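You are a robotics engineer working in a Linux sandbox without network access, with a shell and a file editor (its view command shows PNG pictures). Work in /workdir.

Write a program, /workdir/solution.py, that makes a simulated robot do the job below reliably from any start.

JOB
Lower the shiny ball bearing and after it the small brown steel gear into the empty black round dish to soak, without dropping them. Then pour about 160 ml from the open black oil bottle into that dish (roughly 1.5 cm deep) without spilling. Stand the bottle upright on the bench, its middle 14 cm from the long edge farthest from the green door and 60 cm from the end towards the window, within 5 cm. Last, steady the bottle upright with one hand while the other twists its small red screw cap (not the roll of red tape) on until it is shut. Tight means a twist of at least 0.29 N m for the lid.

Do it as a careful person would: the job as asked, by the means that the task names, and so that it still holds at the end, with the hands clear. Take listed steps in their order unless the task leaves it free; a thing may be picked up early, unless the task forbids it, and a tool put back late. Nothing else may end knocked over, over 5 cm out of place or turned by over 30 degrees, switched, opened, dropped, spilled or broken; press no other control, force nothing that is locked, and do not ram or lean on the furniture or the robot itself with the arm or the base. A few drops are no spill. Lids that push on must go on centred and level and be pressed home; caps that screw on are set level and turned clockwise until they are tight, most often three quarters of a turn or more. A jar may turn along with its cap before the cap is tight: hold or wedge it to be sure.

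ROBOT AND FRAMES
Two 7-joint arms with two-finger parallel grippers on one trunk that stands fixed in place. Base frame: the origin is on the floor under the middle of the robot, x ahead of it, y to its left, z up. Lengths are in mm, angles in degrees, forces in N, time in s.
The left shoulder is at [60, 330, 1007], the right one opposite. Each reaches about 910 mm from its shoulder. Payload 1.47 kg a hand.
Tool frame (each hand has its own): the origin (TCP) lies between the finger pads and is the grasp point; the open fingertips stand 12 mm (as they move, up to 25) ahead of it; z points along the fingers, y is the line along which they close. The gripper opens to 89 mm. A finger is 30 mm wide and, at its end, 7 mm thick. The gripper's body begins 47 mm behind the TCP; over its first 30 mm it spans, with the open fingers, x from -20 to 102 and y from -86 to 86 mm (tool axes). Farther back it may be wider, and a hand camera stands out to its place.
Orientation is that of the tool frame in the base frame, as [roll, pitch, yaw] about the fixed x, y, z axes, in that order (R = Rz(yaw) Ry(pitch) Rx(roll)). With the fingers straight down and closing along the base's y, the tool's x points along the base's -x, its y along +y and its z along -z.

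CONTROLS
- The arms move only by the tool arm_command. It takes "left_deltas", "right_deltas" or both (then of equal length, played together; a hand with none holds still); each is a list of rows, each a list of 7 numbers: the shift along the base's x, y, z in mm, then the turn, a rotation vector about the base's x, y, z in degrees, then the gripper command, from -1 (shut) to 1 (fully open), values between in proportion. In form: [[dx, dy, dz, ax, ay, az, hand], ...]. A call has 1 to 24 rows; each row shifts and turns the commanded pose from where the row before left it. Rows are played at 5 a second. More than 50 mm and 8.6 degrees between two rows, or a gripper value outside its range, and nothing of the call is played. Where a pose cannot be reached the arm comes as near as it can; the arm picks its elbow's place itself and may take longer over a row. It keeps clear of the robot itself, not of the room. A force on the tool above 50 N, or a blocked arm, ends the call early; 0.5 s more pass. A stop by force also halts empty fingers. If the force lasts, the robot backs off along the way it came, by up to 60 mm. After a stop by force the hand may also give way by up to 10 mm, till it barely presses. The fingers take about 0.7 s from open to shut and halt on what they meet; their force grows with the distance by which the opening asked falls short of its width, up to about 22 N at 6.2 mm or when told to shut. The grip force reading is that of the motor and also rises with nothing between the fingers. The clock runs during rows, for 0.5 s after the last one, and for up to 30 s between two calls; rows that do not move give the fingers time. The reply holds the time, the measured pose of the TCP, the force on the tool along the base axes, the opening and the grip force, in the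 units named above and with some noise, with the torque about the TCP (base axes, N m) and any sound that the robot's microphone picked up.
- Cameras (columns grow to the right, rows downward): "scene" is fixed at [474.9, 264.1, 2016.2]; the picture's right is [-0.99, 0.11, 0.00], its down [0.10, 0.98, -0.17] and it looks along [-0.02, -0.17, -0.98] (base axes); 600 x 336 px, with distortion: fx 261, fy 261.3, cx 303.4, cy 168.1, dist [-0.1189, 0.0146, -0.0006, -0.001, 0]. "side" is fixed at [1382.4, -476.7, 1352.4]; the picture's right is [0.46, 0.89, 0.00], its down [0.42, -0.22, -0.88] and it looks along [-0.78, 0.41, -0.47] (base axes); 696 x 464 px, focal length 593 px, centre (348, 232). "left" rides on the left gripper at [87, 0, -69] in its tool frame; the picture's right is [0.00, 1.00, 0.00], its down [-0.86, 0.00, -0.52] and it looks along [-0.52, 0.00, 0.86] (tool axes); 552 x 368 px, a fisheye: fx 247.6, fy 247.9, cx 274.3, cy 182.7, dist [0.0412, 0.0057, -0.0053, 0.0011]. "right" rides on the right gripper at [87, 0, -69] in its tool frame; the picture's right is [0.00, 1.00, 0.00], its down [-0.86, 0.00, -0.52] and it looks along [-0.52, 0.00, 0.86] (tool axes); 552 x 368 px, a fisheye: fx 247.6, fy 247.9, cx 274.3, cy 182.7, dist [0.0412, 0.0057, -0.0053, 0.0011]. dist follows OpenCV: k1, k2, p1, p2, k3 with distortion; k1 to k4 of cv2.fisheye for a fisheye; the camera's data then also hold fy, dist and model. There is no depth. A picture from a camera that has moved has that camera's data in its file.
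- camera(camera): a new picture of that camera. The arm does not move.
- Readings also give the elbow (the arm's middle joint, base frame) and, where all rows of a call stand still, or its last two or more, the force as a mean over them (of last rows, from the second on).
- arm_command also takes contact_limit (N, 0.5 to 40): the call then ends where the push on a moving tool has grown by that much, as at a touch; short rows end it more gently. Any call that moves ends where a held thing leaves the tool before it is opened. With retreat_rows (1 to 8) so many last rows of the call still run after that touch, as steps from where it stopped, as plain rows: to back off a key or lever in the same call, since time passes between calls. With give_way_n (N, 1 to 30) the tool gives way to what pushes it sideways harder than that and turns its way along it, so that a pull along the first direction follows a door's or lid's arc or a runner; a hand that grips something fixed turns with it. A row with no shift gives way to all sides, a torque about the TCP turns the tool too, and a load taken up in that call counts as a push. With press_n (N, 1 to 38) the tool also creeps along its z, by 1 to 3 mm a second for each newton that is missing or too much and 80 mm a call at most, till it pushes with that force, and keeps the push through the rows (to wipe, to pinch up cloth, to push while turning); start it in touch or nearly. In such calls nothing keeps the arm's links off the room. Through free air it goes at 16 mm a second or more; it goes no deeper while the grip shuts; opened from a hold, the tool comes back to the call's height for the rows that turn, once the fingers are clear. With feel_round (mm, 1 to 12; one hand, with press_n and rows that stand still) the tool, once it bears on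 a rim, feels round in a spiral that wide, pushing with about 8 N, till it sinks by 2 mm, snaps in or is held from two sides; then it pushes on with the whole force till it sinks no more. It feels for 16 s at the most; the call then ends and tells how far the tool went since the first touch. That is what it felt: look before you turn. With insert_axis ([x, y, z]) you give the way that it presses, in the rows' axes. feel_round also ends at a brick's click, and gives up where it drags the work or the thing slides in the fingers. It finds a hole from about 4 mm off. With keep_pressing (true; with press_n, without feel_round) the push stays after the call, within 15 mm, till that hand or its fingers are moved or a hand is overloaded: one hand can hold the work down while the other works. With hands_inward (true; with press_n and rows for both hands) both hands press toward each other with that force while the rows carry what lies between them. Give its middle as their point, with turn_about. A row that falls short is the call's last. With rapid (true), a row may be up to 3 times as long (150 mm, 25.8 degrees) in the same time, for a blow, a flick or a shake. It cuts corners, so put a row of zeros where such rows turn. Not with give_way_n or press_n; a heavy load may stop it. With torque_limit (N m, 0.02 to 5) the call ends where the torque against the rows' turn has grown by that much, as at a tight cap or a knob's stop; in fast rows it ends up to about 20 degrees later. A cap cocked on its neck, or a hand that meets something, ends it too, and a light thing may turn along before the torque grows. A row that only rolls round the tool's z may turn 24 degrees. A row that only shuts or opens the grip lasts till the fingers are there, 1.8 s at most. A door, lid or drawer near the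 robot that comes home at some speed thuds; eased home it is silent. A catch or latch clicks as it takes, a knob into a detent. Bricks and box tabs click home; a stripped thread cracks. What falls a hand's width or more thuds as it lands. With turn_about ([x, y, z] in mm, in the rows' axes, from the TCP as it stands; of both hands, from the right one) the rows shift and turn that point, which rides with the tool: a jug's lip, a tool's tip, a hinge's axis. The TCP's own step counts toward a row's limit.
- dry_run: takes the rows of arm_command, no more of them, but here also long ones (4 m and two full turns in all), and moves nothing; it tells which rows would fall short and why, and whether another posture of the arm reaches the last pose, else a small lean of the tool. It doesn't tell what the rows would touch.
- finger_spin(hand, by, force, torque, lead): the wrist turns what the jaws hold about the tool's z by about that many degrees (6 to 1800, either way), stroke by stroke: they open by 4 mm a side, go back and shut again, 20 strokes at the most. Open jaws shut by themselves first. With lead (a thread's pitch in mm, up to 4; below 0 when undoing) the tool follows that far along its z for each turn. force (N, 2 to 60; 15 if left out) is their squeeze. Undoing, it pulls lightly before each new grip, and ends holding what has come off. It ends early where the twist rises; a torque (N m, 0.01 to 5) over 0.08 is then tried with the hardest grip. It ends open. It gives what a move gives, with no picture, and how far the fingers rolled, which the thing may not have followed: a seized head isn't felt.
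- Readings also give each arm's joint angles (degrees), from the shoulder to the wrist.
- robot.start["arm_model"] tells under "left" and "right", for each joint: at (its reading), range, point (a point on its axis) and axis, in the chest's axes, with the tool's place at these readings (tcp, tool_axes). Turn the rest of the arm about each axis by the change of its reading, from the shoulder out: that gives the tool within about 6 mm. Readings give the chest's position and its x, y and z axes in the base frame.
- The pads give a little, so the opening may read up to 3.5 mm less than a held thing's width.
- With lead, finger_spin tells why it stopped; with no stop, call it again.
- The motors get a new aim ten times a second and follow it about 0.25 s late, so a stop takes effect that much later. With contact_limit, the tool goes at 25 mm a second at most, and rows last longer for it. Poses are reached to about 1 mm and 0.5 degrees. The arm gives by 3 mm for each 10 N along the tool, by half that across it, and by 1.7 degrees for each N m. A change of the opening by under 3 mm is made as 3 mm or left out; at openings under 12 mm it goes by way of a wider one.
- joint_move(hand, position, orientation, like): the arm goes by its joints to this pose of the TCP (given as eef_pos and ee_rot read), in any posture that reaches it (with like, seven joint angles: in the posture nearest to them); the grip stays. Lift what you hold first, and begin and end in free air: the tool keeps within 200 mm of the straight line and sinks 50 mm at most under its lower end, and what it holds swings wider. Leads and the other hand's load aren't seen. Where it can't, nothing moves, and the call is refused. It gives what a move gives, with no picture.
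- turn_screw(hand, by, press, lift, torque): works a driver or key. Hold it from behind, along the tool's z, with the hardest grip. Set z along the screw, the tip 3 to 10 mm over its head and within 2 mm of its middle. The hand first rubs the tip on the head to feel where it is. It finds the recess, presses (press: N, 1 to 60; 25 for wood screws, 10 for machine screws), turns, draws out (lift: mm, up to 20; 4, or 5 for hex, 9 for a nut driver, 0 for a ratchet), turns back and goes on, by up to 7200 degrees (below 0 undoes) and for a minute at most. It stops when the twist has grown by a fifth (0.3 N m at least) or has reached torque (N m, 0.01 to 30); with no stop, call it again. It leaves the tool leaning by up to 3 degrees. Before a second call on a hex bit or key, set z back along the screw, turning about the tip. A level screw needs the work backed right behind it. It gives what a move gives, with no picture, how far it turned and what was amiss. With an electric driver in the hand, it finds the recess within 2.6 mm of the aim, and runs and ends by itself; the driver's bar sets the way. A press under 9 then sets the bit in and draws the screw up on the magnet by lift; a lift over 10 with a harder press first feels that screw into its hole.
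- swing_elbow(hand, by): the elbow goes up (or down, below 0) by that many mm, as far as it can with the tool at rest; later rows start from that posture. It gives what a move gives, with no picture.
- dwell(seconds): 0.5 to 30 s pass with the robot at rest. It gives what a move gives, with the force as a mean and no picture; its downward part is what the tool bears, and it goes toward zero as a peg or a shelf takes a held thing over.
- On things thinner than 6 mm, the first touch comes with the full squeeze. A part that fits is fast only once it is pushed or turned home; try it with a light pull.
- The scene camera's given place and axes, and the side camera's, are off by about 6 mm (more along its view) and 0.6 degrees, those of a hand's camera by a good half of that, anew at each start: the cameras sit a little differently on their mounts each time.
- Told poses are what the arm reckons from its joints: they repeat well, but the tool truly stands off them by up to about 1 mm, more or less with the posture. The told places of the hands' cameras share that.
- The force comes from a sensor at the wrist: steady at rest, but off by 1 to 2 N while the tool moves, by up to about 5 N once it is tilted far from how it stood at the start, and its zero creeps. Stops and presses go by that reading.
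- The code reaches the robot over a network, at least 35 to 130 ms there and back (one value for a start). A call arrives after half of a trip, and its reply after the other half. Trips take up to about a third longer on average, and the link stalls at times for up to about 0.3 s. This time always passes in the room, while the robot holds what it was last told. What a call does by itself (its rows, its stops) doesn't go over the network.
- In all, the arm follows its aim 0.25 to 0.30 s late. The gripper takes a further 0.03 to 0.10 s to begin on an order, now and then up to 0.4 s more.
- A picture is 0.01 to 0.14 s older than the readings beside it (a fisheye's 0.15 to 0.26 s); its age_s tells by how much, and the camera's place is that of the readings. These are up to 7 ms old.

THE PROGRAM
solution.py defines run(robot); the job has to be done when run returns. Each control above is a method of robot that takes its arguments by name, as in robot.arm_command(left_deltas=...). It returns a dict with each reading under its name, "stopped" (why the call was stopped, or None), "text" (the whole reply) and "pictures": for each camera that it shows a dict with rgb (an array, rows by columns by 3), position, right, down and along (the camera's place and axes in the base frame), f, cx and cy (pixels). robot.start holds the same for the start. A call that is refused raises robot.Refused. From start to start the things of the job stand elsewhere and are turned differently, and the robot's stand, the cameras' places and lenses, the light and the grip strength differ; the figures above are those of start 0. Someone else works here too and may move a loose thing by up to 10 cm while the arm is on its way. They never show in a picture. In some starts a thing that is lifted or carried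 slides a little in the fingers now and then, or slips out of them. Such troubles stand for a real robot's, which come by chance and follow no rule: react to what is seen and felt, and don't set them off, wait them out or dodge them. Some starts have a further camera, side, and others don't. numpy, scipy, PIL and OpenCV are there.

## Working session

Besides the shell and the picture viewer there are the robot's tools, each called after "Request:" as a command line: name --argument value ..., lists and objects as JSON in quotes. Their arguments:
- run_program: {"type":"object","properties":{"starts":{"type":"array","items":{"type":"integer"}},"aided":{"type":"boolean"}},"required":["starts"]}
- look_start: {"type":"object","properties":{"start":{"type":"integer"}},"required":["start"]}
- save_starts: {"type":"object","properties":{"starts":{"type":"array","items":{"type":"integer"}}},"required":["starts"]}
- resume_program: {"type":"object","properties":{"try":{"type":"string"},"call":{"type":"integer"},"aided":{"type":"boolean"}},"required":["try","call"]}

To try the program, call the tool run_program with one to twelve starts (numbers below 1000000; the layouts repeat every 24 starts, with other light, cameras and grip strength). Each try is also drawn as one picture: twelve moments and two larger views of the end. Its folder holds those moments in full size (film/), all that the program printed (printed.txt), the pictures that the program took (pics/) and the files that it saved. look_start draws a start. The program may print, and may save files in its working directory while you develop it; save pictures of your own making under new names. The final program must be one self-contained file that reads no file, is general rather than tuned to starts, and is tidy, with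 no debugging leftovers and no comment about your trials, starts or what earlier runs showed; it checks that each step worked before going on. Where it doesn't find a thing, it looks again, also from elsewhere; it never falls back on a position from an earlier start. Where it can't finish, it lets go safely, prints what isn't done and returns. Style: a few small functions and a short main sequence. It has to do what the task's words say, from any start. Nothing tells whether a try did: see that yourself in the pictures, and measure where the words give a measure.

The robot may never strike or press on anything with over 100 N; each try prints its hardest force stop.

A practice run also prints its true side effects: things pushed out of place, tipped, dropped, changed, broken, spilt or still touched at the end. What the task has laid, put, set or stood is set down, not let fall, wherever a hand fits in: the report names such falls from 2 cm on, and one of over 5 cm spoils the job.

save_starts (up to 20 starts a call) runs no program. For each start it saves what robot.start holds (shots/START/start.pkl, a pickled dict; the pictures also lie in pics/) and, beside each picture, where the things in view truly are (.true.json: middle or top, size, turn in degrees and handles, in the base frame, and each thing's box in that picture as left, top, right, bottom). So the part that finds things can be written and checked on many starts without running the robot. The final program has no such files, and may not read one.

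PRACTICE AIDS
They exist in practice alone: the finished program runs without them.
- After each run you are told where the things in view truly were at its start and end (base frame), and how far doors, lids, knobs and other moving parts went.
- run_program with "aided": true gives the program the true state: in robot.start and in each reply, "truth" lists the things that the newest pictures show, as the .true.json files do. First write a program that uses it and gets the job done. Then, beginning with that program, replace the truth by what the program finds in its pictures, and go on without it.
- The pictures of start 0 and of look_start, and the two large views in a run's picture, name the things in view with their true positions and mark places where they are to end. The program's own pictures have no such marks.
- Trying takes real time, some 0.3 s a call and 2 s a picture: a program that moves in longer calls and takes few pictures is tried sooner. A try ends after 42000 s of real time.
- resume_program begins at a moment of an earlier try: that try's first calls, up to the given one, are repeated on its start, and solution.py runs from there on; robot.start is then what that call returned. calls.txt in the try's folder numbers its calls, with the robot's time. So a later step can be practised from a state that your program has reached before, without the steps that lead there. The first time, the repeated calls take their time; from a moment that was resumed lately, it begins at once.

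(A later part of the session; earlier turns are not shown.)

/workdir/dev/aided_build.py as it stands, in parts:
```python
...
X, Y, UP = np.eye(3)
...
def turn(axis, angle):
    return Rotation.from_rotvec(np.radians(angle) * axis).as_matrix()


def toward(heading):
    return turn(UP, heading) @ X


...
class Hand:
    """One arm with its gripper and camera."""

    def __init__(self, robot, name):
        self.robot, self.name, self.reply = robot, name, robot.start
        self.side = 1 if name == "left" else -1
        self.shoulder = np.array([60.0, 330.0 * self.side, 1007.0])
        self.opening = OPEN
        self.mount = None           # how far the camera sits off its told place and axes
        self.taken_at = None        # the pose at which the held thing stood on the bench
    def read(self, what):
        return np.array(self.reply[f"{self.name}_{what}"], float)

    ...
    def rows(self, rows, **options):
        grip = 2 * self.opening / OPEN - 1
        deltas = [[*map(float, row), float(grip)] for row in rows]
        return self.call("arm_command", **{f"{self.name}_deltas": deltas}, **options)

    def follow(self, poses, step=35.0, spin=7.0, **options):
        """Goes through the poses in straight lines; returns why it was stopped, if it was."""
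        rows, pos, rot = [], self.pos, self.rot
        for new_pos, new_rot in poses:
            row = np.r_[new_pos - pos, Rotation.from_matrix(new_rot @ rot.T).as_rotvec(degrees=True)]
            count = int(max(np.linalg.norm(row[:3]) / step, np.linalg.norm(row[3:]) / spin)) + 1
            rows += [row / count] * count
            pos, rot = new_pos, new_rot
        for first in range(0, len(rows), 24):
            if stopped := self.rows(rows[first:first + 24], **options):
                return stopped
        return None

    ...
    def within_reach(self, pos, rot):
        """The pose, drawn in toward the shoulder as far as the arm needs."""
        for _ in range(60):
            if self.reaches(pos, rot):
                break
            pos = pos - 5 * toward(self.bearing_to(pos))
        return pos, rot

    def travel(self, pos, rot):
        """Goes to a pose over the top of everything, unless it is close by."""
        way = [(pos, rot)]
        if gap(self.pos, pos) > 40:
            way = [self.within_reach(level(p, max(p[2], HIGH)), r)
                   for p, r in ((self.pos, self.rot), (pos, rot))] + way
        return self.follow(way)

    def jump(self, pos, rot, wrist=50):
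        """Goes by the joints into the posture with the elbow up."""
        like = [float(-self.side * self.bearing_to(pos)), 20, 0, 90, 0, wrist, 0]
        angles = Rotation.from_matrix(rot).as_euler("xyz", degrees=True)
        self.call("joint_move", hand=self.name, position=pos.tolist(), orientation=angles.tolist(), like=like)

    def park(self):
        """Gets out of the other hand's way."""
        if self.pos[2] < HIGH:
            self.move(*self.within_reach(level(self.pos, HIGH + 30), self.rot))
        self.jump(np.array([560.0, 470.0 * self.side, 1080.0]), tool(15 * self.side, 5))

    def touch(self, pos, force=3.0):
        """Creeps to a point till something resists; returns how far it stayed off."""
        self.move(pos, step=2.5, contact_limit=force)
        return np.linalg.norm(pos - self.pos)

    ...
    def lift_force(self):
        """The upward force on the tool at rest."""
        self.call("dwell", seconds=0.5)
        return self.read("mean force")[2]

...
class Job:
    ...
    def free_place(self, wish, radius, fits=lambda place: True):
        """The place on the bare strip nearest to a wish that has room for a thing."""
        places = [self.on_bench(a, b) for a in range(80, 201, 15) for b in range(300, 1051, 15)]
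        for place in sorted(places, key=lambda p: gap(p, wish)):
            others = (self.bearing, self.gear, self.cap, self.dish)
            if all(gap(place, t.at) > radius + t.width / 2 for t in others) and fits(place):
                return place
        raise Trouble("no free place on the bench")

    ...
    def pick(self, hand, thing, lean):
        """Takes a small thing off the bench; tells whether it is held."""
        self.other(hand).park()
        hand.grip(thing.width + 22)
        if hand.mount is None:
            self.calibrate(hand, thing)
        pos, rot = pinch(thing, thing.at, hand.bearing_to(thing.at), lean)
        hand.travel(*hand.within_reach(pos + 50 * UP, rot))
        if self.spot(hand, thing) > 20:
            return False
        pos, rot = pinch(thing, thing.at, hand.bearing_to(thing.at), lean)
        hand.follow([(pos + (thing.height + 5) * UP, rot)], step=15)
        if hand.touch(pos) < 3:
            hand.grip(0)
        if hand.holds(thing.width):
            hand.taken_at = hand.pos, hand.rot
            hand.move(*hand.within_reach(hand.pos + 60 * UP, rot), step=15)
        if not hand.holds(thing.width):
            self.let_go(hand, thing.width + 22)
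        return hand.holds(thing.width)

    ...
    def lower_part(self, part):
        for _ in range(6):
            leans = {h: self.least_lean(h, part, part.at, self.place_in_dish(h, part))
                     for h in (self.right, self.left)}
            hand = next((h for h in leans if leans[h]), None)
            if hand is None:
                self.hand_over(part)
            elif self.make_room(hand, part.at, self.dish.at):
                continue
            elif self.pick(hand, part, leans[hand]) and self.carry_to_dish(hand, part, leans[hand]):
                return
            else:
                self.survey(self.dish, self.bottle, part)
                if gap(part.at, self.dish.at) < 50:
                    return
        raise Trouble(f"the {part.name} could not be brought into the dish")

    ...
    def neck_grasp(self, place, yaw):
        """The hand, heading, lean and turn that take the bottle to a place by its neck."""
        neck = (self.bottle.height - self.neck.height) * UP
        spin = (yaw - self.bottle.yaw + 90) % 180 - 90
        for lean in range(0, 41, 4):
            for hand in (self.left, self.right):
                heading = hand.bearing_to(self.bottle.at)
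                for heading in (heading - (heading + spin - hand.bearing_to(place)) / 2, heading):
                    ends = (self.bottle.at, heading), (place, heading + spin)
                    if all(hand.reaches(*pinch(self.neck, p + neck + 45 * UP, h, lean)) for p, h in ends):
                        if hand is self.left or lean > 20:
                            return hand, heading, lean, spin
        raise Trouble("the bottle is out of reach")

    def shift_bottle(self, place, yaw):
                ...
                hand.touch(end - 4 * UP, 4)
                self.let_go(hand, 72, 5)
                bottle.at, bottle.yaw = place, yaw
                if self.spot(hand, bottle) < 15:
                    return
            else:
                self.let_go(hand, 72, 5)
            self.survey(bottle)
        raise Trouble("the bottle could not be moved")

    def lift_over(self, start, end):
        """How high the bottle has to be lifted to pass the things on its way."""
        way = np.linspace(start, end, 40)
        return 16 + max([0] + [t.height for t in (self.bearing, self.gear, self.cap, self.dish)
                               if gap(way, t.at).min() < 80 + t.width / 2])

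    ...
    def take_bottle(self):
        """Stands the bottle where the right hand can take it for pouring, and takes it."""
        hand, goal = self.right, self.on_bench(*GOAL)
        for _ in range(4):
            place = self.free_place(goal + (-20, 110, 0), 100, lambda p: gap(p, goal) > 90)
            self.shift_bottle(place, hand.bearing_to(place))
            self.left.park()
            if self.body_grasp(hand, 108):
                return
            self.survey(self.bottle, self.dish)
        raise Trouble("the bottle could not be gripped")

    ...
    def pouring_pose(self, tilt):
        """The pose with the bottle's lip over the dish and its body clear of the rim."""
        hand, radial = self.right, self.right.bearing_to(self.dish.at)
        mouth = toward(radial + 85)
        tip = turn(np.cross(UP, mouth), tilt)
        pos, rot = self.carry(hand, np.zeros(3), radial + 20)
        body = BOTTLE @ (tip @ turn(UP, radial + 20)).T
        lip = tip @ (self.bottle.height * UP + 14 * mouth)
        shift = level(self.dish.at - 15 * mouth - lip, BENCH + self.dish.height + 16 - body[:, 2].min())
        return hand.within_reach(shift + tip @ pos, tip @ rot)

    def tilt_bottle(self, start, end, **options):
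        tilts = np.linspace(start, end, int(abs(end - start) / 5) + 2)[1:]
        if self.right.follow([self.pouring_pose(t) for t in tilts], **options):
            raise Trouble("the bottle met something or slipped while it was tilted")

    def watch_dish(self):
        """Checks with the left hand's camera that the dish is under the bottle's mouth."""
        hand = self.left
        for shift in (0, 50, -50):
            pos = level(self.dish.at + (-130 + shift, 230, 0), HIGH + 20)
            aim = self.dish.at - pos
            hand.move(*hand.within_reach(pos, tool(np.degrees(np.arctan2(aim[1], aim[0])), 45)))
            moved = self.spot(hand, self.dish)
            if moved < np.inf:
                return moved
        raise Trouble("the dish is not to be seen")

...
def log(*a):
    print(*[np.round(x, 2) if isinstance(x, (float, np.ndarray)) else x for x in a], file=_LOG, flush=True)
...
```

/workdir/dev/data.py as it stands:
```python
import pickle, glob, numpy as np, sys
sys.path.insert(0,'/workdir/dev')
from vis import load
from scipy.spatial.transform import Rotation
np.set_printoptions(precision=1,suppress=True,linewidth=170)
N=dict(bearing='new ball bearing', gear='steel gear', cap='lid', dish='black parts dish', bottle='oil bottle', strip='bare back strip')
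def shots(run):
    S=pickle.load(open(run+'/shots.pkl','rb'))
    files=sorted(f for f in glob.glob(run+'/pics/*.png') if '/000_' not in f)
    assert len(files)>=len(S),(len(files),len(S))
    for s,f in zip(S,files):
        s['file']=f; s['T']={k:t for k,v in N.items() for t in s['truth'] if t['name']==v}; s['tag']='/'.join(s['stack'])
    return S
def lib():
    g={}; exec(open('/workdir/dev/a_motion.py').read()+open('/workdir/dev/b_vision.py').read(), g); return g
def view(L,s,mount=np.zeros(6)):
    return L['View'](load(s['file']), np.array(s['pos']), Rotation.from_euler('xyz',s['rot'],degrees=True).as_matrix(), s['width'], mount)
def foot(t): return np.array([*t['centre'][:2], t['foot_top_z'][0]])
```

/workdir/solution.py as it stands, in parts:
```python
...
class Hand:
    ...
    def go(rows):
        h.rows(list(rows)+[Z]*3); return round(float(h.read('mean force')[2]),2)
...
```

View /workdir/pics/m5.png

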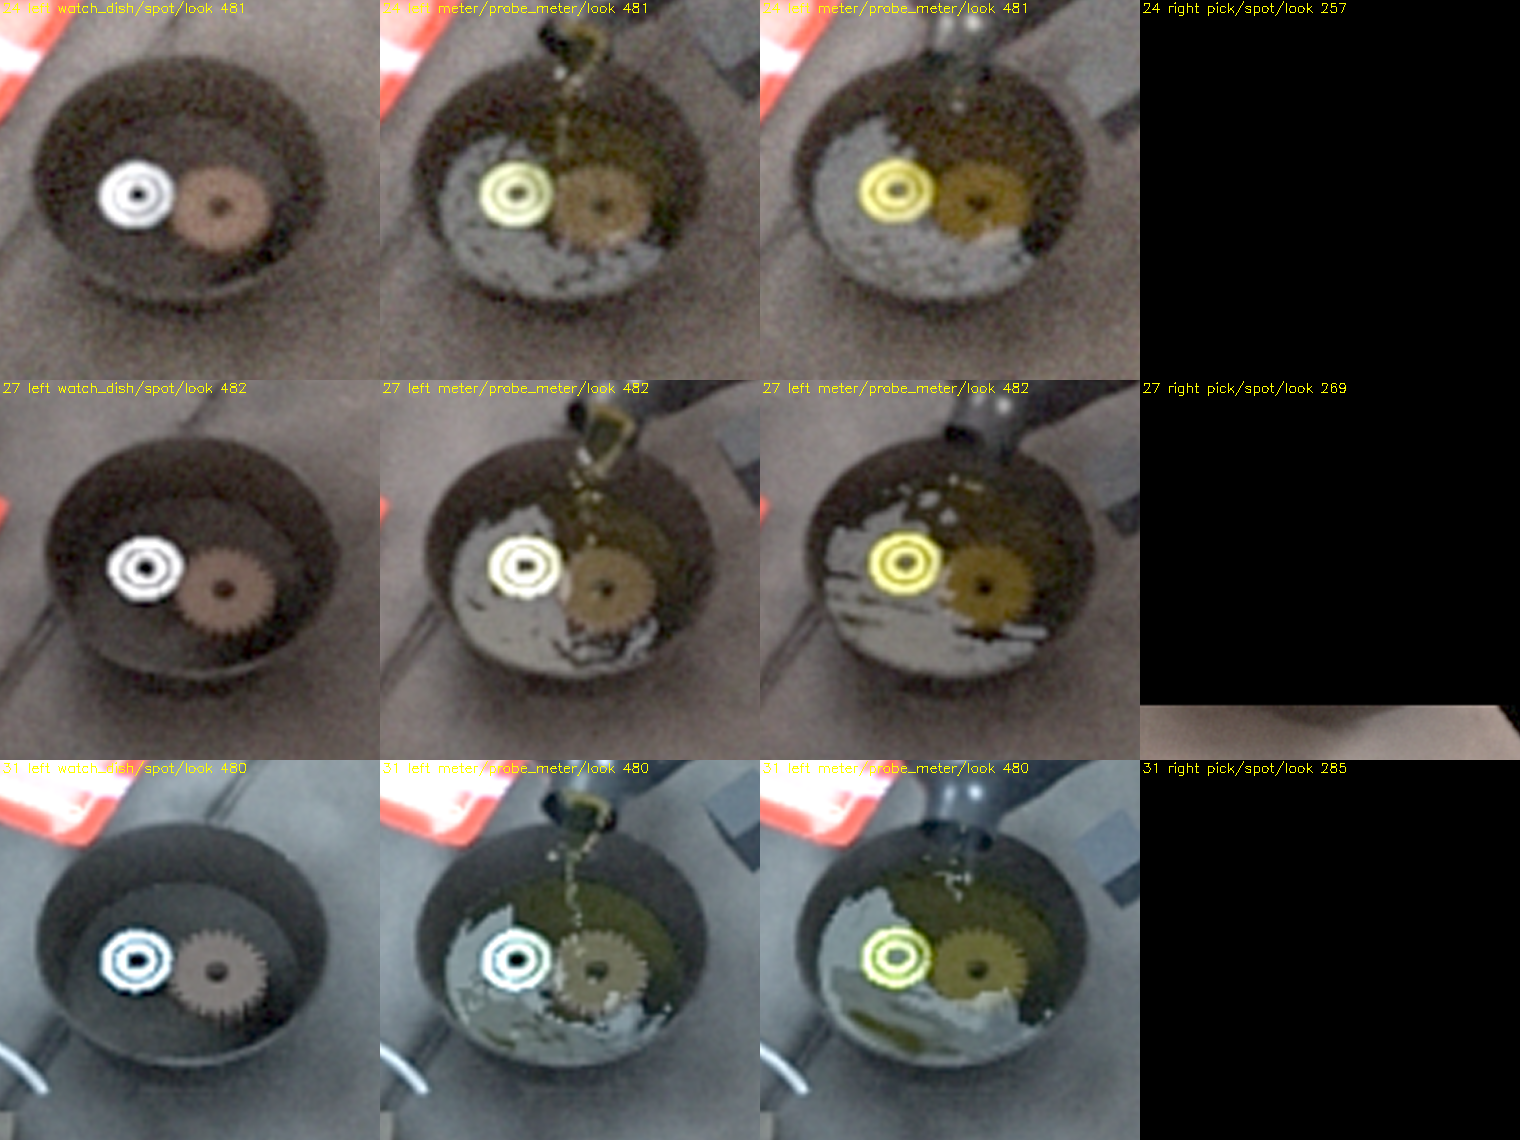

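```bash
cd /workdir && cat > dev/t_ret.py <<'E'
import sys; sys.path.insert(0,'dev')
from data import *
L=lib(); turn,toward,UP=L['turn'],L['toward'],L['UP']
C=np.array(((0, 57, 28, 4.5), (150, 57.5, 28.5, 4.5), (170, 45, 26, 4.5),(185, 32, 21, 4), (203, 16.5, 16.5, 2), (223, 16.5, 16.5, 2)))
P=np.mgrid[-58:58:1.5,-29:29:1.5,2:223:1.5].reshape(3,-1).T
a,b,n=[np.interp(P[:,2],C[:,0],C[:,i]) for i in (1,2,3)]
P=P[(abs(P[:,0])/(a-1.5))**n+(abs(P[:,1])/(b-1.5))**n<1]; print(len(P)*1.5**3/1000)
for beta in (25,22,28):
  m=toward(90-beta); out=[]
  for t in (80,84,88,91,94,97,100,103,107,112,118,125):
    R=turn(np.cross(UP,m),t); lip=max((R@(z*UP+15*m))[2] for z in (203,223)); out.append(f'{t}:{((P@R[2])<lip).sum()*1.5**3/1000:.0f}')
  print(beta,*out)
E
python3 dev/t_ret.py; grep -h -E "TILT|WEIGHT" runs/010_start{24,31}/log.txt | sed -E 's/, [0-9]+\.[0-9]\)/)/g; s/\[-?[0-9. -]+\]$//' | tr '\n' ' '; for r in 24 31; do grep tilt_bottle runs/010_start$r/log.txt | awk '{printf "%s %s|",$2,$3}'; echo; done
```

```text
1018.868625
25 80:640 84:474 88:303 91:199 94:125 97:71 100:40 103:25 107:13 112:6 118:2 125:3
22 80:644 84:474 88:297 91:190 94:115 97:62 100:35 103:20 107:10 112:4 118:2 125:3
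28 80:634 84:475 88:310 91:208 94:135 97:80 100:47 103:29 107:16 112:7 118:3 125:3
TILT 60 -2.85 181.8  TILT 70 -3.08 184.4  TILT 78 -3.31 186.5  TILT 84 -3.43 188.7  TILT 88 -3.39 190.6  TILT 91 [(-3.42), (-3.42), (-3.41), (-3.41)]  TILT 94 [(-3.28), (-3.19), (-3.14), (-3.08)]  TILT 97 [(-3.05), (-2.86), (-2.72), (-2.62)]  TILT 100 [(-2.15), (-2.01), (-1.95), (-1.88)]  TILT 103 [(-1.58), (-1.52), (-1.46), (-1.42)]  TILT 107 [(-1.7), (-1.63), (-1.61), (-1.6)]  TILT 112 [(-1.39), (-1.38), (-1.35), (-1.36)]  TILT 118 [(-1.49), (-1.48), (-1.47), (-1.46)]  WEIGHT 2.74 0.71 2.03 TILT 60 -2.21 178.4  TILT 70 -2.36 180.7  TILT 78 -2.24 183.6  TILT 84 -2.23 185.7  TILT 88 -2.49 187.6  TILT 91 [(-2.47), (-2.46), (-2.45), (-2.44)]  TILT 94 [(-2.29), (-2.18), (-2.11), (-2.05)]  TILT 97 [(-1.85), (-1.74), (-1.65), (-1.58)]  TILT 100 [(-1.46), (-1.31), (-1.21), (-1.15)]  TILT 103 [(-0.84), (-0.75), (-0.7), (-0.67)]  TILT 107 [(-0.63), (-0.6), (-0.56), (-0.55)]  TILT 112 [(-0.47), (-0.43), (-0.39), (-0.36)]  TILT 118 [(-0.47), (-0.46), (-0.46), (-0.44)]  WEIGHT 2.55 0.59 1.96 rt480 t175|rt497 t181|rt504 t183|rt509 t185|rt560 t188|rt687 t190|rt1010 t193|rt1310 t198|rt1779 t203|rt2199 t209|rt2590 t214|rt2815 t219|rt3049 t225|rt3203 t231|rt3305 t240|
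rt437 t172|rt456 t177|rt462 t180|rt576 t182|rt649 t185|rt862 t187|rt1048 t190|rt1280 t195|rt1722 t200|rt2172 t206|rt2547 t212|rt2757 t218|rt2940 t224|rt2996 t229|rt3079 t239|
```

```bash
cd /workdir && cp dev/c_steps.py dev/c_steps_old.py && cat > dev/a_motion.py <<'E'
"""Soak a bearing and a gear in oil, then stand the oil bottle in its place and cap it.

Things are found with the hands' cameras by their round edges and outlines; the oil is metered by
its weight. Lengths are in mm, angles in degrees, forces in N. A thing's place is the middle of
its foot.
"""
import cv2
import numpy as np
from scipy.optimize import least_squares
from scipy.spatial.transform import Rotation

BENCH = 750.0                   # height of the bench top
HIGH = 1030.0                   # a hand this high passes over everything on the bench
ROOM = 135.0                    # what a hand working near the bench keeps from the bottle
OPEN = 88.8
GOAL = (140.0, 600.0)           # the bottle's place, from the near edge and from the window end
OIL = 1.56                      # weight of 160 ml
TIGHT = 0.4                     # twist on the cap in N m
CAP_LEAN = 20
X, Y, UP = np.eye(3)

# Level cuts through the bottle: height, half length, half width, squareness.
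BOTTLE_CUTS = ((0, 57, 28, 4.5), (150, 57.5, 28.5, 4.5), (170, 45, 26, 4.5), (185, 32, 21, 4),
               (203, 16.5, 16.5, 2), (223, 16.5, 16.5, 2))
# The weight that the bottle is left with when it has run out at a tilt.
DRAINED = ((0.70, 110), (0.76, 107), (0.88, 103), (1.02, 100), (1.33, 97), (1.85, 94), (3.6, 88))


class Trouble(Exception):
    """A step that cannot be finished."""


class Thing:
    """A thing of the job: its size, its looks and where it was last seen.

    A ring is a round edge: the picture's layer that shows it, its radius, the least rise of the
    layer across it going outward, and its heights on the side far from and near to the camera.
    """

    def __init__(self, name, width, height, *rings):
        self.name, self.width, self.height, self.rings = name, width, height, rings
        self.at, self.yaw = None, 0.0


# ---------------------------------------------------------------- geometry

def turn(axis, angle):
    return Rotation.from_rotvec(np.radians(angle) * axis).as_matrix()


def toward(heading):
    return turn(UP, heading) @ X


def quarter(angle):
    """The same line as the angle, between -90 and 90."""
    return (angle + 90) % 180 - 90


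def gap(a, b):
    """Distance seen from above."""
    return np.linalg.norm((a - b)[..., :2], axis=-1)


def level(point, z):
    return np.array([point[0], point[1], z])


def grid(low, high, step, z=BENCH):
    """Level points, x along the first axis and y along the second."""
    x, y = np.meshgrid(np.arange(low[0], high[0], step), np.arange(low[1], high[1], step), indexing="ij")
    return np.dstack([x, y, np.full(x.shape, z)])


def tool(heading, lean, roll=0.0):
    """Fingers down, leaning out toward the heading, with the camera on the far side."""
    return turn(UP, heading) @ turn(Y, -lean) @ turn(X, 180) @ turn(UP, roll)


def pinch(thing, foot, heading, lean):
    """The pose that holds a round thing with the fingers' lowest corner just above its foot."""
    rot, tilt = tool(heading, lean), np.radians(max(lean, 1))
    ahead = np.clip(0.4 * thing.height / np.tan(2 * tilt), 0, 15 - thing.height / 2 * np.sin(tilt))
    tip = np.interp(thing.width, [32, 42], [24.8, 23.7])
    return foot + 1.5 * UP - ahead * toward(heading) - tip * rot[:, 2] + 15 * rot[:, 0], rot


def section(height, half_length, half_width, squareness):
    rim = np.array([toward(heading) for heading in range(0, 360, 10)])
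    rim /= np.linalg.norm(rim, ord=squareness, axis=1, keepdims=True)
    return rim * (half_length, half_width, 0) + height * UP


BOTTLE = np.array([section(*cut) for cut in BOTTLE_CUTS])       # upright, its long side along x
E
cat > dev/b_vision.py <<'E'


# ---------------------------------------------------------------- seeing

class View:
    """A picture of a hand's fisheye camera, to be read at points in the room."""

    def __init__(self, picture, pos, rot, opening, mount):
        rgb = np.log(cv2.GaussianBlur(picture["rgb"].astype(np.float32), (0, 0), 0.7) + 4)
        self.layers = {"light": rgb.mean(axis=2), "red": rgb[..., 0] - rgb[..., 1:].mean(axis=2)}
        self.picture, self.pos, self.rot, self.opening = picture, pos, rot, opening
        self.mount_on(mount)

    def mount_on(self, mount):
        """Corrects the camera's told place and axes by a shift and a turn in the tool's frame."""
        told = np.array([self.picture[axis] for axis in ("right", "down", "along")], float).T
        self.eye = self.picture["position"] + self.rot @ mount[:3]
        self.axes = Rotation.from_rotvec(self.rot @ mount[3:], degrees=True).as_matrix() @ told

    def pixels(self, points):
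        """The points' columns, rows and angles off the camera's axis."""
        ray, lens = (points - self.eye) @ self.axes, self.picture
        side = np.hypot(ray[..., 0], ray[..., 1]) + 1e-9
        angle = np.arctan2(side, ray[..., 2])
        scale = angle * np.polyval([*lens["dist"][::-1], 1], angle ** 2) / side
        return lens["cx"] + lens["f"] * scale * ray[..., 0], lens["cy"] + lens["fy"] * scale * ray[..., 1], angle

    def hidden(self, points):
        """Which points lie behind the hand's own fingers or body."""
        eye, ray = (self.eye - self.pos) @ self.rot, (points - self.eye) @ self.rot
        hidden = np.zeros(points.shape[:-1], bool)
        for x in (17, 6, -5, -16):
            _, y, z = np.moveaxis(eye + ray * ((x - eye[0]) / np.minimum(ray[..., :1], -1e-3)), -1, 0)
            out = np.abs(y) - self.opening / 2
            hidden |= (z < 26) & (out < np.clip(16 - 0.6 * z, 12, 42)) & ((out > -3) | (z < -38))
        return hidden

    def read(self, layer, points):
        """The layer's values at a grid of points; NaN where they are not in sight."""
        u, v, angle = np.float32(self.pixels(points))
        values = cv2.remap(self.layers[layer], u, v, cv2.INTER_LINEAR, borderValue=np.nan)
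        return np.where((angle < 1) & ~self.hidden(points), values, np.float32("nan"))


def slopes(image, faint, blur=1.0):
    """Directions in which an image rises: unit vectors that fade out where the rise is faint."""
    slope = np.array(np.gradient(cv2.GaussianBlur(image, (int(4 * blur) + 1,) * 2, blur)))
    size = np.hypot(*slope)
    return slope * size / (size ** 2 + faint ** 2)


def peak(scores, points, spread):
    """A map's best score and the middle of the peak that has it."""
    top = np.unravel_index(scores.argmax(), scores.shape)
    weight = np.maximum(scores - 0.7 * scores[top], 0) * (gap(points, points[top]) < spread) + 1e-15
    return scores[top], np.tensordot(weight, points, 2) / weight.sum()


def ring_map(view, thing, points, step):
    """How well a thing's rings show, up to 1, for a foot at each point of a grid."""
    away = np.moveaxis(points - view.eye, -1, 0)
    away, images, score = away[:2] / -away[2], {}, 1
    for index, (layer, radius, rise, far_height, near_height) in enumerate(thing.rings):
        field, in_sight = 0, 0
        for height, far in ((far_height, True), (near_height, False)):
            if (layer, height) not in images:
                images[layer, height] = view.read(layer, points + height * UP)
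            normals = np.sign(rise) * slopes(images[layer, height], abs(rise) * step)
            in_sight = in_sight + np.isfinite(normals.sum(axis=0)) / 2
            field = field + np.nan_to_num(normals) * (((normals * away).sum(axis=0) > -0.12) == far)
        span = int(radius / step) + 2
        offset = np.mgrid[-span:span + 1, -span:span + 1] + 1e-9
        ring = np.maximum(1 - np.abs(np.hypot(*offset) - radius / step), 0)
        ring /= ring.sum()
        match = sum(cv2.filter2D(f, -1, k) for f, k in zip(field, ring * offset / np.hypot(*offset)))
        match /= np.maximum(cv2.filter2D(in_sight, -1, ring), 0.6)
        score = score * np.maximum(cv2.dilate(match, np.ones((5, 5))) if index else match, 0)
    return score ** (1 / len(thing.rings))


def find_near(view, thing, near, reach):
    """The place of a round thing within reach of a point, if one view shows it clearly."""
    step, margin = (1.0 if thing.width < 60 else 2.0), reach + thing.width / 2 + 8
    points = grid(near - margin, near + margin, step, near[2])
    score, place = peak(ring_map(view, thing, points, step) * (gap(points, near) < reach), points, 4 * step)
    return place if score > 0.58 else None


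def find_round(views, thing, low, high, allowed):
    """The allowed place of a round thing on which three views agree, if there is one."""
    step = 1.25 if thing.width < 60 else 3.0
    points, slack = grid(low, high, step), np.ones((2 * int(7 / step) + 1,) * 2)
    maps = np.sort([cv2.dilate(ring_map(view, thing, points, step), slack) for view in views], axis=0)
    score, place = peak(maps[-3:].mean(axis=0) * allowed(points), points, 14)
    return place if score > 0.48 else None


def fit_mount(views, thing, places):
    """The camera's shift and turn that make all sightings of a thing agree, if any do."""
    top = thing.height * UP
    marks = np.ravel([view.pixels(place + top)[:2] for view, place in zip(views, places)])

    def misses(guess):
        for view in views:
            view.mount_on(guess[:6])
        pixels = np.ravel([view.pixels(level(guess[6:], BENCH) + top)[:2] for view in views])
        return np.r_[(pixels - marks) / 0.4, guess[:3] / 4, guess[3:6] / 0.35]

    fit = least_squares(misses, np.r_[np.zeros(6), places[0][:2]])
    return fit.x[:6] if np.abs(fit.fun).max() < 4 else None


def outline_reader(view, near):
    """A function that tells for a pose (x, y, yaw) how dark on light each bit of the bottle's outline is."""
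    middle = level(near, BENCH + 150)
    distance = np.linalg.norm(middle - view.eye)
    axes = Rotation.align_vectors([middle - view.eye], [UP])[0].as_matrix()
    rise = slopes(view.read("light", grid((-190, -190), (190, 190), 1, 0) @ axes.T + middle), 0.02, 1.5)

    def read(pose):
        rays = (level(pose, BENCH) + BOTTLE @ turn(UP, pose[2]).T - view.eye) @ axes
        marks = np.int32(16 * (190 + distance * rays[..., 1::-1] / rays[..., 2:]))
        shape = np.zeros(rise.shape[1:], np.uint8)
        for pair in zip(marks, marks[1:]):
            cv2.fillConvexPoly(shape, cv2.convexHull(np.vstack(pair)), 1, shift=4)
        outline = cv2.findContours(shape, cv2.RETR_EXTERNAL, cv2.CHAIN_APPROX_NONE)[0][0][:, 0]
        along = np.roll(outline, -3, axis=0) - np.roll(outline, 3, axis=0)
        down, across = rise[:, outline[:, 1], outline[:, 0]]
        return (down * along[:, 0] - across * along[:, 1]) / (np.hypot(*along.T) + 1e-9)

    return read


def fit_bottle(views, near, yaws):
    """The score, place and yaw of the bottle's best outline close to a point."""
    readers = [outline_reader(view, near) for view in views]

    def score(pose):
        match = np.concatenate([read(pose) for read in readers])
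        return np.nansum(match) / max(np.isfinite(match).sum(), 300)

    shifts = range(-15, 16, 5)
    best = max(([near[0] + x, near[1] + y, yaw] for x in shifts for y in shifts for yaw in yaws), key=score)
    for step in (3.0, 2.0, 1.0, 0.5):
        best = max(best + (np.array(list(np.ndindex(3, 3, 5))) - (1, 1, 2)) * step, key=score)
    return score(best), level(best, BENCH), quarter(best[2])


def find_bottle(views, low, high, allowed):
    """The bottle's place and yaw: the best outline at the points over which all views show dark."""
    points, shades, fits = grid(low, high, 5), [], []
    for view in views:
        bench = np.nanmedian(view.read("light", points))
        shades += [np.tanh((bench - view.read("light", points + h * UP)) / 0.5) for h in (110, 150, 180, 210)]
    dark = np.nansum(shades, axis=0) / (np.isfinite(shades).sum(axis=0) + 4)
    dark = cv2.GaussianBlur(dark, (0, 0), 2) * allowed(points)
    for _ in range(3):
        near = peak(dark, points, 5)[1]
        fits.append(fit_bottle(views, near, range(0, 180, 15)))
        dark[gap(points, near) < 22] = 0
    score, place, yaw = max(fits, key=lambda fit: fit[0])
    return (place, yaw) if score > 0.37 else (None, 0.0)


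def edge_profiles(views, points, contrast):
    """For each view and each row of a grid, how much of the row is a sharp step from light to dark."""
    images = np.array([view.read("light", points) for view in views])
    step = np.minimum(*[np.roll(images, d, axis=1) - np.roll(images, -d, axis=1) for d in (1, 4)])
    return np.nansum(np.clip(3 * step / contrast - 1, 0, 1), axis=2)[:, 4:-4] / points.shape[1]


def outermost_edge(views, points, contrast):
    """The first row of a grid in which the light floor gives way to the bench."""
    strength = cv2.dilate(edge_profiles(views, points, contrast), np.ones((1, 5))).sum(axis=0)
    rows = np.flatnonzero(strength > 1.1)
    return 4 + int(rows[rows < rows[0] + 9].mean()) if len(rows) else None


def find_bench(views):
    """The corner between the bench's near edge and its window end, and the bench's axes."""
    along = grid((300, -450), (750, 550), 3)
    axes = max((turn(UP, angle) for angle in range(-15, 16)),
               key=lambda axes: edge_profiles(views, along @ axes.T, 0.4).max(axis=1).sum())
    if row := outermost_edge(views, along @ axes.T, 0.4):
        across = grid((along[row, 0, 0], -900), (along[row, 0, 0] + 400, -300), 3).swapaxes(0, 1)
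        if row := outermost_edge(views, across @ axes.T, 0.15):
            return axes @ across[row, 0], axes
    return None
E
cat > dev/b_hand.py <<'E'


# ---------------------------------------------------------------- the hands

class Hand:
    """One arm with its gripper and camera."""

    def __init__(self, robot, name):
        self.robot, self.name, self.reply = robot, name, robot.start
        self.side = 1 if name == "left" else -1
        self.shoulder = np.array([60.0, 330.0 * self.side, 1007.0])
        self.opening, self.parked = OPEN, False
        self.mount = None           # how far the camera sits off its told place and axes
        self.taken_at = None        # the pose at which the held thing stood on the bench

    def read(self, what):
        return np.array(self.reply[f"{self.name}_{what}"], float)

    @property
    def pos(self):
        return self.read("eef_pos")

    @property
    def rot(self):
        return Rotation.from_euler("xyz", self.read("ee_rot"), degrees=True).as_matrix()

    def call(self, control, **args):
        self.reply, self.parked = getattr(self.robot, control)(**args), False
        return self.reply["stopped"]

    def heading_to(self, point):
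        return np.degrees(np.arctan2(point[1] - self.shoulder[1], point[0] - self.shoulder[0]))

    def reaches(self, pos, rot, spare=3.0):
        wrist = pos - 247 * rot[:, 2] - self.shoulder
        along = wrist @ rot[:, 2]
        return np.hypot(along, np.linalg.norm(wrist - along * rot[:, 2]) - 76) < 649 - spare

    def within_reach(self, pos, rot):
        """The pose, drawn in toward the shoulder as far as the arm needs."""
        while not self.reaches(pos, rot) and gap(pos, self.shoulder) > 300:
            pos = pos - 5 * toward(self.heading_to(pos))
        return pos, rot

    def least_lean(self, thing, *feet):
        """The smallest lean at which the hand can hold a thing at all these places, if any."""
        for lean in range(10, 51, 2):
            poses = [pinch(thing, foot, self.heading_to(foot), lean) for foot in feet]
            if all(self.reaches(pos + rise * UP, rot) for pos, rot in poses for rise in (0, 20)):
                return lean
        return None

    def clearance(self, start, end, place, yaw):
        """How far a bottle at a place stands from the arm while that works from start to end."""
        sweep = np.linspace(self.shoulder, np.linspace(start, end, 20), 80)
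        outside = np.abs((sweep - place) @ turn(UP, yaw)) - BOTTLE.max(axis=(0, 1))
        return gap(np.maximum(outside, 0), 0).min()

    def rows(self, rows, **options):
        grip = 2 * self.opening / OPEN - 1
        deltas = [[*map(float, row), float(grip)] for row in rows]
        return self.call("arm_command", **{f"{self.name}_deltas": deltas}, **options)

    def follow(self, poses, step=35.0, spin=7.0, **options):
        """Goes through the poses in straight lines; returns why it was stopped, if it was."""
        rows, pos, rot = [], self.pos, self.rot
        for new_pos, new_rot in poses:
            row = np.r_[new_pos - pos, Rotation.from_matrix(new_rot @ rot.T).as_rotvec(degrees=True)]
            count = int(max(np.linalg.norm(row[:3]) / step, np.linalg.norm(row[3:]) / spin)) + 1
            rows += [row / count] * count
            pos, rot = new_pos, new_rot
        for first in range(0, len(rows), 24):
            if stopped := self.rows(rows[first:first + 24], **options):
                return stopped
        return None

    def move(self, pos, rot=None, **options):
        return self.follow([(pos, self.rot if rot is None else rot)], **options)

    def rise(self, height):
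        self.move(*self.within_reach(self.pos + height * UP, self.rot), step=15)

    def travel(self, pos, rot):
        """Goes to a pose over the top of everything, unless it is close by."""
        way = [(pos, rot)]
        if gap(self.pos, pos) > 40:
            way = [(level(p, max(p[2], HIGH)), r) for p, r in ((self.pos, self.rot), (pos, rot))] + way
        return self.follow([self.within_reach(*pose) for pose in way])

    def jump(self, pos, rot, wrist=50):
        """Goes by the joints into the posture with the elbow up."""
        like = [float(-self.side * self.heading_to(pos)), 20, 0, 90, 0, wrist, 0]
        angles = Rotation.from_matrix(rot).as_euler("xyz", degrees=True)
        self.call("joint_move", hand=self.name, position=pos.tolist(), orientation=angles.tolist(), like=like)

    def park(self):
        """Gets out of the other hand's way."""
        if not self.parked:
            if self.pos[2] < HIGH:
                self.move(*self.within_reach(level(self.pos, HIGH + 30), self.rot))
            self.jump(np.array([560.0, 470.0 * self.side, 1080.0]), tool(15 * self.side, 5))
        self.parked = True

    def touch(self, pos, force=3.0):
        """Creeps to a point till something resists; returns how far it stayed off."""
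        self.move(pos, step=2.5, contact_limit=force)
        return np.linalg.norm(pos - self.pos)

    def grip(self, opening):
        self.opening = min(opening, OPEN)
        self.rows([np.zeros(6)])

    def holds(self, thing):
        return self.opening == 0 and abs(self.read("width") - thing.width + 1) < 4

    def take(self, thing):
        """Shuts the fingers on a thing that stands between them; tells whether they hold it."""
        self.grip(0)
        self.taken_at = (self.pos, self.rot) if self.holds(thing) else None
        return self.holds(thing)

    def let_go(self, opening):
        """Opens the fingers and draws them clear."""
        self.grip(opening)
        self.taken_at = None
        self.move(self.pos - (70 if self.rot[2, 2] > -0.4 else 12) * self.rot[:, 2], step=12)
        self.rise(55)

    def put_back(self):
        """Sets whatever the hand still holds down where it stood, and lets go."""
        if self.taken_at and self.read("width") > 8 and gap(self.pos, self.taken_at[0]) > 3:
            pos, rot = self.taken_at
            over = max(self.pos[2], pos[2] + 60)
            way = [(level(self.pos, over), self.rot), (level(pos, over), rot), (pos + 25 * UP, rot)]
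            self.follow([self.within_reach(*pose) for pose in way], step=18)
        if self.taken_at and self.read("width") > 8 and self.pos[2] > self.taken_at[0][2] + 1:
            self.touch(self.taken_at[0] - 4 * UP)
        self.let_go(max(self.read("width") + 28, 60))

    def lift_force(self):
        """The upward force on the tool at rest."""
        self.call("dwell", seconds=0.5)
        return self.read("mean force")[2]

    def look(self):
        self.call("dwell", seconds=0.5)
        picture = self.robot.camera(camera=self.name)["pictures"][self.name]
        return View(picture, self.pos, self.rot, self.read("width"), np.zeros(6) if self.mount is None else self.mount)

    def spot(self, thing, reach=130):
        """Takes a fresh look at a round thing; returns how far it is from where it was thought to be."""
        place = find_near(self.look(), thing, thing.at, reach)
        if place is None:
            return np.inf
        moved, thing.at = gap(place, thing.at), place
        return moved

    def calibrate(self, thing):
        """Finds how the camera sits on its mount, from views of one thing at several rolls."""
        if self.mount is None:
            heading, top, views, places = self.heading_to(thing.at), thing.at + thing.height * UP, [], []
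            for distance, roll in ((140, 0), (140, 55), (70, 55), (70, -55), (140, -55)):
                rot = tool(heading, 20, roll)
                self.travel(top - distance * rot[:, 2], rot)
                views.append(self.look())
                places.append(find_near(views[-1], thing, thing.at, 30))
                if places[-1] is None:
                    return False
            self.mount = fit_mount(views, thing, places)
        return self.mount is not None
E
cat > dev/c_steps.py <<'E'


# ---------------------------------------------------------------- the bench and the things on it

class Bench:
    """The two hands and what they know of the bench."""

    def __init__(self, robot):
        self.left, self.right = Hand(robot, "left"), Hand(robot, "right")
        self.bearing = Thing("bearing", 32, 10, ("light", 5.8, 0.1, 10, 10), ("light", 9.7, -0.03, 10, 10),
                             ("light", 16.3, -0.03, 10, 10))
        self.gear = Thing("gear", 42, 12, ("red", 23.5, -0.012, 12, 0), ("light", 4.8, 0.1, 12, 12))
        self.cap = Thing("cap", 40, 22, ("red", 20.3, -0.08, 22, 0))
        self.dish = Thing("dish", 130, 46, ("light", 65.3, 0.03, 46, 0))
        self.bottle = Thing("bottle", 57, 223, ("light", 15.2, 0.06, 223, 223))
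        self.neck = Thing("neck", 33, 20)
        self.low_things = self.dish, self.cap, self.bearing, self.gear
        self.frame = None           # the bench's corner and axes

    def place(self, from_edge, from_end):
        corner, axes = self.frame
        return corner + axes @ (from_edge, from_end, 0)

    def free_place(self, wish, radius, fits=lambda place: True):
        """The place on the bare strip nearest to a wish that has room for a thing."""
        places = [self.place(a, b) for a in range(75, 201, 15) for b in range(290, 1131, 15)]
        for place in sorted(places, key=lambda p: gap(p, wish)):
            if all(gap(place, t.at) > radius + t.width / 2 for t in self.low_things) and fits(place):
                return place
        raise Trouble("there is no free place on the bench")

    def headroom(self, start, end):
        """How high the bottle has to be lifted to pass the things on its way."""
        way = np.linspace(start, end, 40)
        return 24 + max([0] + [t.height for t in self.low_things if gap(way, t.at).min() < 80 + t.width / 2])

    def look_over(self, shift):
        """Views of the bench from four poses of each hand."""
        views = []
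        for hand, other in ((self.left, self.right), (self.right, self.left)):
            other.park()
            hand.park()
            hand.grip(OPEN)
            for x, y, lean in ((610, 400, 5), (730, 330, 31), (690, 60, 28), (570, 90, 5)):
                pos = np.array([x - abs(shift) / 2, (y + shift) * hand.side, HIGH + 20])
                hand.move(pos, tool(hand.heading_to(pos), lean))
                views.append(hand.look())
        self.right.park()
        return views

    def find(self, thing, views):
        """Searches the near half of the bench for a thing; tells whether it was found."""
        corner, axes = self.frame
        ends = np.array([self.place(a, b) for a in (-70, 540) for b in (0, 1250)])

        def allowed(points):
            depth = (points - corner) @ axes[:, 0]
            if thing is self.dish:
                return (depth > 50) & (depth < 470) & (gap(points, self.bottle.at) > 85)
            return (depth > 0) & (depth < 420)

        if thing is self.bottle:
            place, thing.yaw = find_bottle(views, ends.min(axis=0), ends.max(axis=0), allowed)
        else:
            place = find_round(views, thing, ends.min(axis=0), ends.max(axis=0), allowed)
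        thing.at = thing.at if place is None else place
        return place is not None

    def survey(self, *things):
        """Notes where the bottle and these things are; looks from elsewhere for what it misses."""
        missing = [self.bottle, *things]
        for shift in (0, 50, -50):
            views = self.look_over(shift)
            self.frame = find_bench(views) or self.frame
            while self.frame and missing and self.find(missing[0], views):
                missing.pop(0)
            if not missing:
                return
        raise Trouble(f"the {missing[0].name if self.frame else 'edge of the bench'} is not to be seen")


# ---------------------------------------------------------------- moving the bottle

def neck_grasp(bench, place, spin):
    """The heading and lean with which the left hand can take the bottle to a place and turn it."""
    hand, start = bench.left, bench.bottle.at
    heading = (hand.heading_to(start) + hand.heading_to(place) - spin) / 2
    for lean in range(0, 45, 4):
        ends = (start, heading), (place, heading + spin)
        if all(hand.reaches(*pinch(bench.neck, p + (bench.bottle.height + 25) * UP, h, lean)) for p, h in ends):
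            return heading, lean
    raise Trouble("the bottle is out of reach")


def carry_by_neck(bench, place, yaw):
    """Has the left hand stand the bottle at a place; tells whether it was then seen there."""
    hand, bottle, neck = bench.left, bench.bottle, bench.neck
    spin, up = quarter(yaw - bottle.yaw), (bottle.height - neck.height) * UP
    heading, lean = neck_grasp(bench, place, spin)
    bench.right.park()
    hand.grip(72)
    if not hand.calibrate(bottle):
        return False
    hand.travel(*pinch(neck, bottle.at + up + 45 * UP, heading, lean))
    if hand.spot(bottle, 25) > 20:
        return False
    pos, rot = pinch(neck, bottle.at + up, heading, lean)
    end, end_rot = pinch(neck, place + up, heading + spin, lean)
    hand.move(pos + 28 * UP, rot, step=12)
    if hand.touch(pos) < 4 and hand.take(neck):
        lift = bench.headroom(bottle.at, place) * UP
        way = [hand.within_reach(pos + lift, rot), hand.within_reach(end + lift, end_rot)]
        hand.follow(way, step=14, spin=4)
    if hand.holds(neck) and hand.touch(end - 4 * UP, 4) < 16:
        hand.let_go(72)
        bottle.at, bottle.yaw = place, yaw
        return hand.spot(bottle, 25) < 15
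    hand.put_back()
    return False


def shift_bottle(bench, place, yaw):
    for _ in range(5):
        if carry_by_neck(bench, place, yaw):
            return
        bench.survey()
    raise Trouble("the bottle could not be moved")


def make_room(bench, hand, start, end):
    """Sets the bottle aside if it stands where an arm has to work."""
    if hand.clearance(start, end, bench.bottle.at, bench.bottle.yaw) < ROOM:
        aside = bench.free_place(bench.bottle.at, 110, lambda p: hand.clearance(start, end, p, 0) > ROOM + 40)
        shift_bottle(bench, aside, 0)


def grasp_body(bench, hand, height):
    """Takes the standing bottle from its narrow side; tells whether it is held."""
    bottle = bench.bottle

    def pose(back):
        heading = hand.heading_to(bottle.at)
        heading += quarter(bottle.yaw - heading)
        rot = tool(heading, 75)
        return bottle.at + height * UP - 22 * toward(heading) - back * rot[:, 2], rot

    hand.grip(OPEN)
    hand.jump(level(pose(70)[0], HIGH + 30), pose(70)[1], wrist=-30)
    for rise in (240 - height, 0):
        hand.move(pose(70)[0] + rise * UP, pose(70)[1], step=18)
        score, place, yaw = fit_bottle([hand.look()], bottle.at, bottle.yaw + np.arange(-20, 21, 5))
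        if score < 0.45 or gap(place, bottle.at) > 14:
            return False
    bottle.yaw = yaw
    hand.move(*pose(65), step=10)
    hand.move(*pose(0), step=5, contact_limit=3)
    if np.linalg.norm(hand.pos - pose(0)[0]) < 5 and hand.take(bottle):
        return True
    hand.let_go(OPEN)
    return False


# ---------------------------------------------------------------- moving small things

def pick(bench, hand, thing, lean, swing=0):
    """Takes a small thing off the bench; tells whether it is held."""
    def pose():
        return pinch(thing, thing.at, hand.heading_to(thing.at) + swing, lean)

    hand.grip(thing.width + 22)
    if not hand.calibrate(thing):
        return False
    hand.travel(pose()[0] + 50 * UP, pose()[1])
    if hand.spot(thing) > 20:
        return False
    pos, rot = pose()
    hand.move(pos + (thing.height + 5) * UP, rot, step=15)
    if hand.touch(pos) < 3 and hand.take(thing):
        hand.rise(60)
    if not hand.holds(thing):
        hand.let_go(thing.width + 22)
    return hand.holds(thing)


def put(hand, thing, foot, lean):
    """Lowers the held thing till it bears; tells whether that was near the height expected."""
    pos, rot = pinch(thing, foot, hand.heading_to(foot), lean)
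    hand.move(*hand.within_reach(level(pos, hand.pos[2]), rot), step=20)
    if not hand.holds(thing) or hand.move(pos + 20 * UP, rot, step=5, contact_limit=3):
        return False
    return 1 < hand.touch(pos - 6 * UP, 2.5) < 18 and gap(hand.pos, pos) < 5


def relocate(bench, hand, thing, wish):
    """Moves a small thing to a free place on the bench."""
    place = bench.free_place(wish, 60, lambda p: gap(p, bench.bottle.at) > 130)
    lean = hand.least_lean(thing, thing.at, place)
    if lean is None:
        raise Trouble(f"the {thing.name} is out of reach")
    make_room(bench, hand, thing.at, place)
    (bench.right if hand is bench.left else bench.left).park()
    if pick(bench, hand, thing, lean):
        if put(hand, thing, place, lean):
            hand.taken_at = None
        hand.put_back()
    bench.survey(thing)


def draw_dish_in(bench):
    """Pulls the dish by its near wall to where the right hand can work in it, if it is farther."""
    hand, dish = bench.right, bench.dish
    for _ in range(4):
        if gap(dish.at, hand.shoulder) < 864:
            return
        make_room(bench, hand, dish.at, dish.at)
        bench.left.park()
        out = toward(hand.heading_to(dish.at))
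        tip = dish.at - 32 * out + 34 * UP
        hooks = (pinch(bench.neck, tip, hand.heading_to(tip), lean) for lean in range(30, 71, 2))
        pos, rot = next((hook for hook in hooks if hand.reaches(*hook, 8)), (None, None))
        if pos is None:
            break
        hand.grip(0)
        hand.travel(pos + 45 * UP, rot)
        hand.move(pos, rot, step=4, contact_limit=2)
        hand.move(hand.pos - min(gap(dish.at, hand.shoulder) - 835, 60) * out, step=4, contact_limit=10)
        hand.move(*hand.within_reach(hand.pos + 40 * UP, rot), step=8)
        bench.survey(dish)
    raise Trouble("the dish is out of reach")


# ---------------------------------------------------------------- the parts

def place_in_dish(bench, part):
    """The bearing goes to the far side of the dish's floor, the gear beside it."""
    out, middle = toward(bench.right.heading_to(bench.dish.at)), bench.dish.at + 4 * UP
    if part is bench.bearing:
        return middle + 24 * out
    away = middle - bench.bearing.at - 10 * out
    offset = level(bench.bearing.at + 40 * away / gap(away, 0) - middle, 0)
    return middle + offset * min(1, 25 / gap(offset, 0))


def carry_to_dish(bench, part, lean):
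    """Sets the held part on the dish's floor; tells whether it was then seen lying there."""
    hand, dish, bearing = bench.right, bench.dish, bench.bearing
    for _ in range(4):
        foot = place_in_dish(bench, part)
        pos, rot = pinch(part, foot, hand.heading_to(foot), lean)
        if (not hand.reaches(pos, rot, -3) or gap(dish.at, hand.shoulder) > 872
                or hand.clearance(hand.pos, foot, bench.bottle.at, bench.bottle.yaw) < ROOM - 20):
            break
        before = dish.at
        hand.move(*hand.within_reach(pos + 58 * UP - 45 * toward(hand.heading_to(foot)), rot), step=25)
        moved = hand.spot(dish)
        if moved == np.inf or not hand.holds(part):
            break
        if part is not bearing:
            bearing.at = level(bearing.at + dish.at - before, foot[2])
            hand.spot(bearing, 60)
        if moved < 15:
            foot = place_in_dish(bench, part)
            if not put(hand, part, foot, lean):
                break
            hand.let_go(part.width + 7)
            part.at = foot
            return hand.spot(part, 30) + hand.spot(dish, 30) < 30
    hand.put_back()
    return False


def lower_part(bench, part):
    """Brings a part into the dish with the right hand."""
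    hand = bench.right
    for _ in range(6):
        draw_dish_in(bench)
        lean = hand.least_lean(part, part.at, place_in_dish(bench, part))
        if lean is None:
            relocate(bench, bench.left, part, bench.place(100, GOAL[1]))
            continue
        make_room(bench, hand, part.at, bench.dish.at)
        bench.left.park()
        if pick(bench, hand, part, lean) and carry_to_dish(bench, part, lean):
            return
        bench.survey(bench.dish, bench.bearing, bench.gear)
        if gap(part.at, bench.dish.at) < 55:
            return
    raise Trouble(f"the {part.name} could not be brought into the dish")


# ---------------------------------------------------------------- the oil

def take_bottle(bench):
    """Stands the bottle where the right hand can take it for pouring, and takes it."""
    for _ in range(4):
        bench.survey(bench.dish, bench.cap, bench.bearing, bench.gear)
        if max(gap(part.at, bench.dish.at) for part in (bench.bearing, bench.gear)) > 55:
            raise Trouble("a part is no longer in the dish")
        draw_dish_in(bench)
        place = bench.free_place(bench.place(120, 710), 100)
        shift_bottle(bench, place, bench.right.heading_to(place))
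        bench.left.park()
        if grasp_body(bench, bench.right, 108):
            return
    raise Trouble("the bottle could not be gripped")


def weigh(bench):
    """The weight of the bottle that stands in the right hand: the mean of several lifts."""
    hand, weights = bench.right, []
    pos, rot = hand.taken_at
    for _ in range(WEIGHINGS):
        hand.follow([(pos + 10 * UP, rot), (pos + 5 * UP, rot)], step=6)
        loaded = hand.lift_force()
        hand.move(pos + 0.5 * UP, rot, step=3)
        hand.grip(bench.bottle.width + 10)
        weights.append(hand.lift_force() - loaded)
        if not hand.take(bench.bottle):
            raise Trouble("the bottle has left the hand")
    return np.mean(weights)


def pouring_pose(bench, tilt):
    """The pose with the bottle's lip over the dish and its body clear of the rim."""
    hand, bottle, dish = bench.right, bench.bottle, bench.dish
    (pos, rot), heading = hand.taken_at, hand.heading_to(dish.at)
    mouth = toward(heading + 85)
    tip = turn(np.cross(UP, mouth), tilt)
    swing = tip @ turn(UP, quarter(heading + 20 - bottle.yaw))
    lowest = (BOTTLE @ (tip @ turn(UP, heading + 20)).T)[..., 2].min()
    lip = tip @ (bottle.height * UP + 14 * mouth)
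    foot = level(dish.at - 18 * mouth - lip, BENCH + dish.height + 16 - lowest)
    if not hand.reaches(foot + swing @ (pos - bottle.at), swing @ rot, -20):
        raise Trouble("the dish is out of reach for pouring")
    return hand.within_reach(foot + swing @ (pos - bottle.at), swing @ rot)


def tilt_bottle(bench, start, end, **options):
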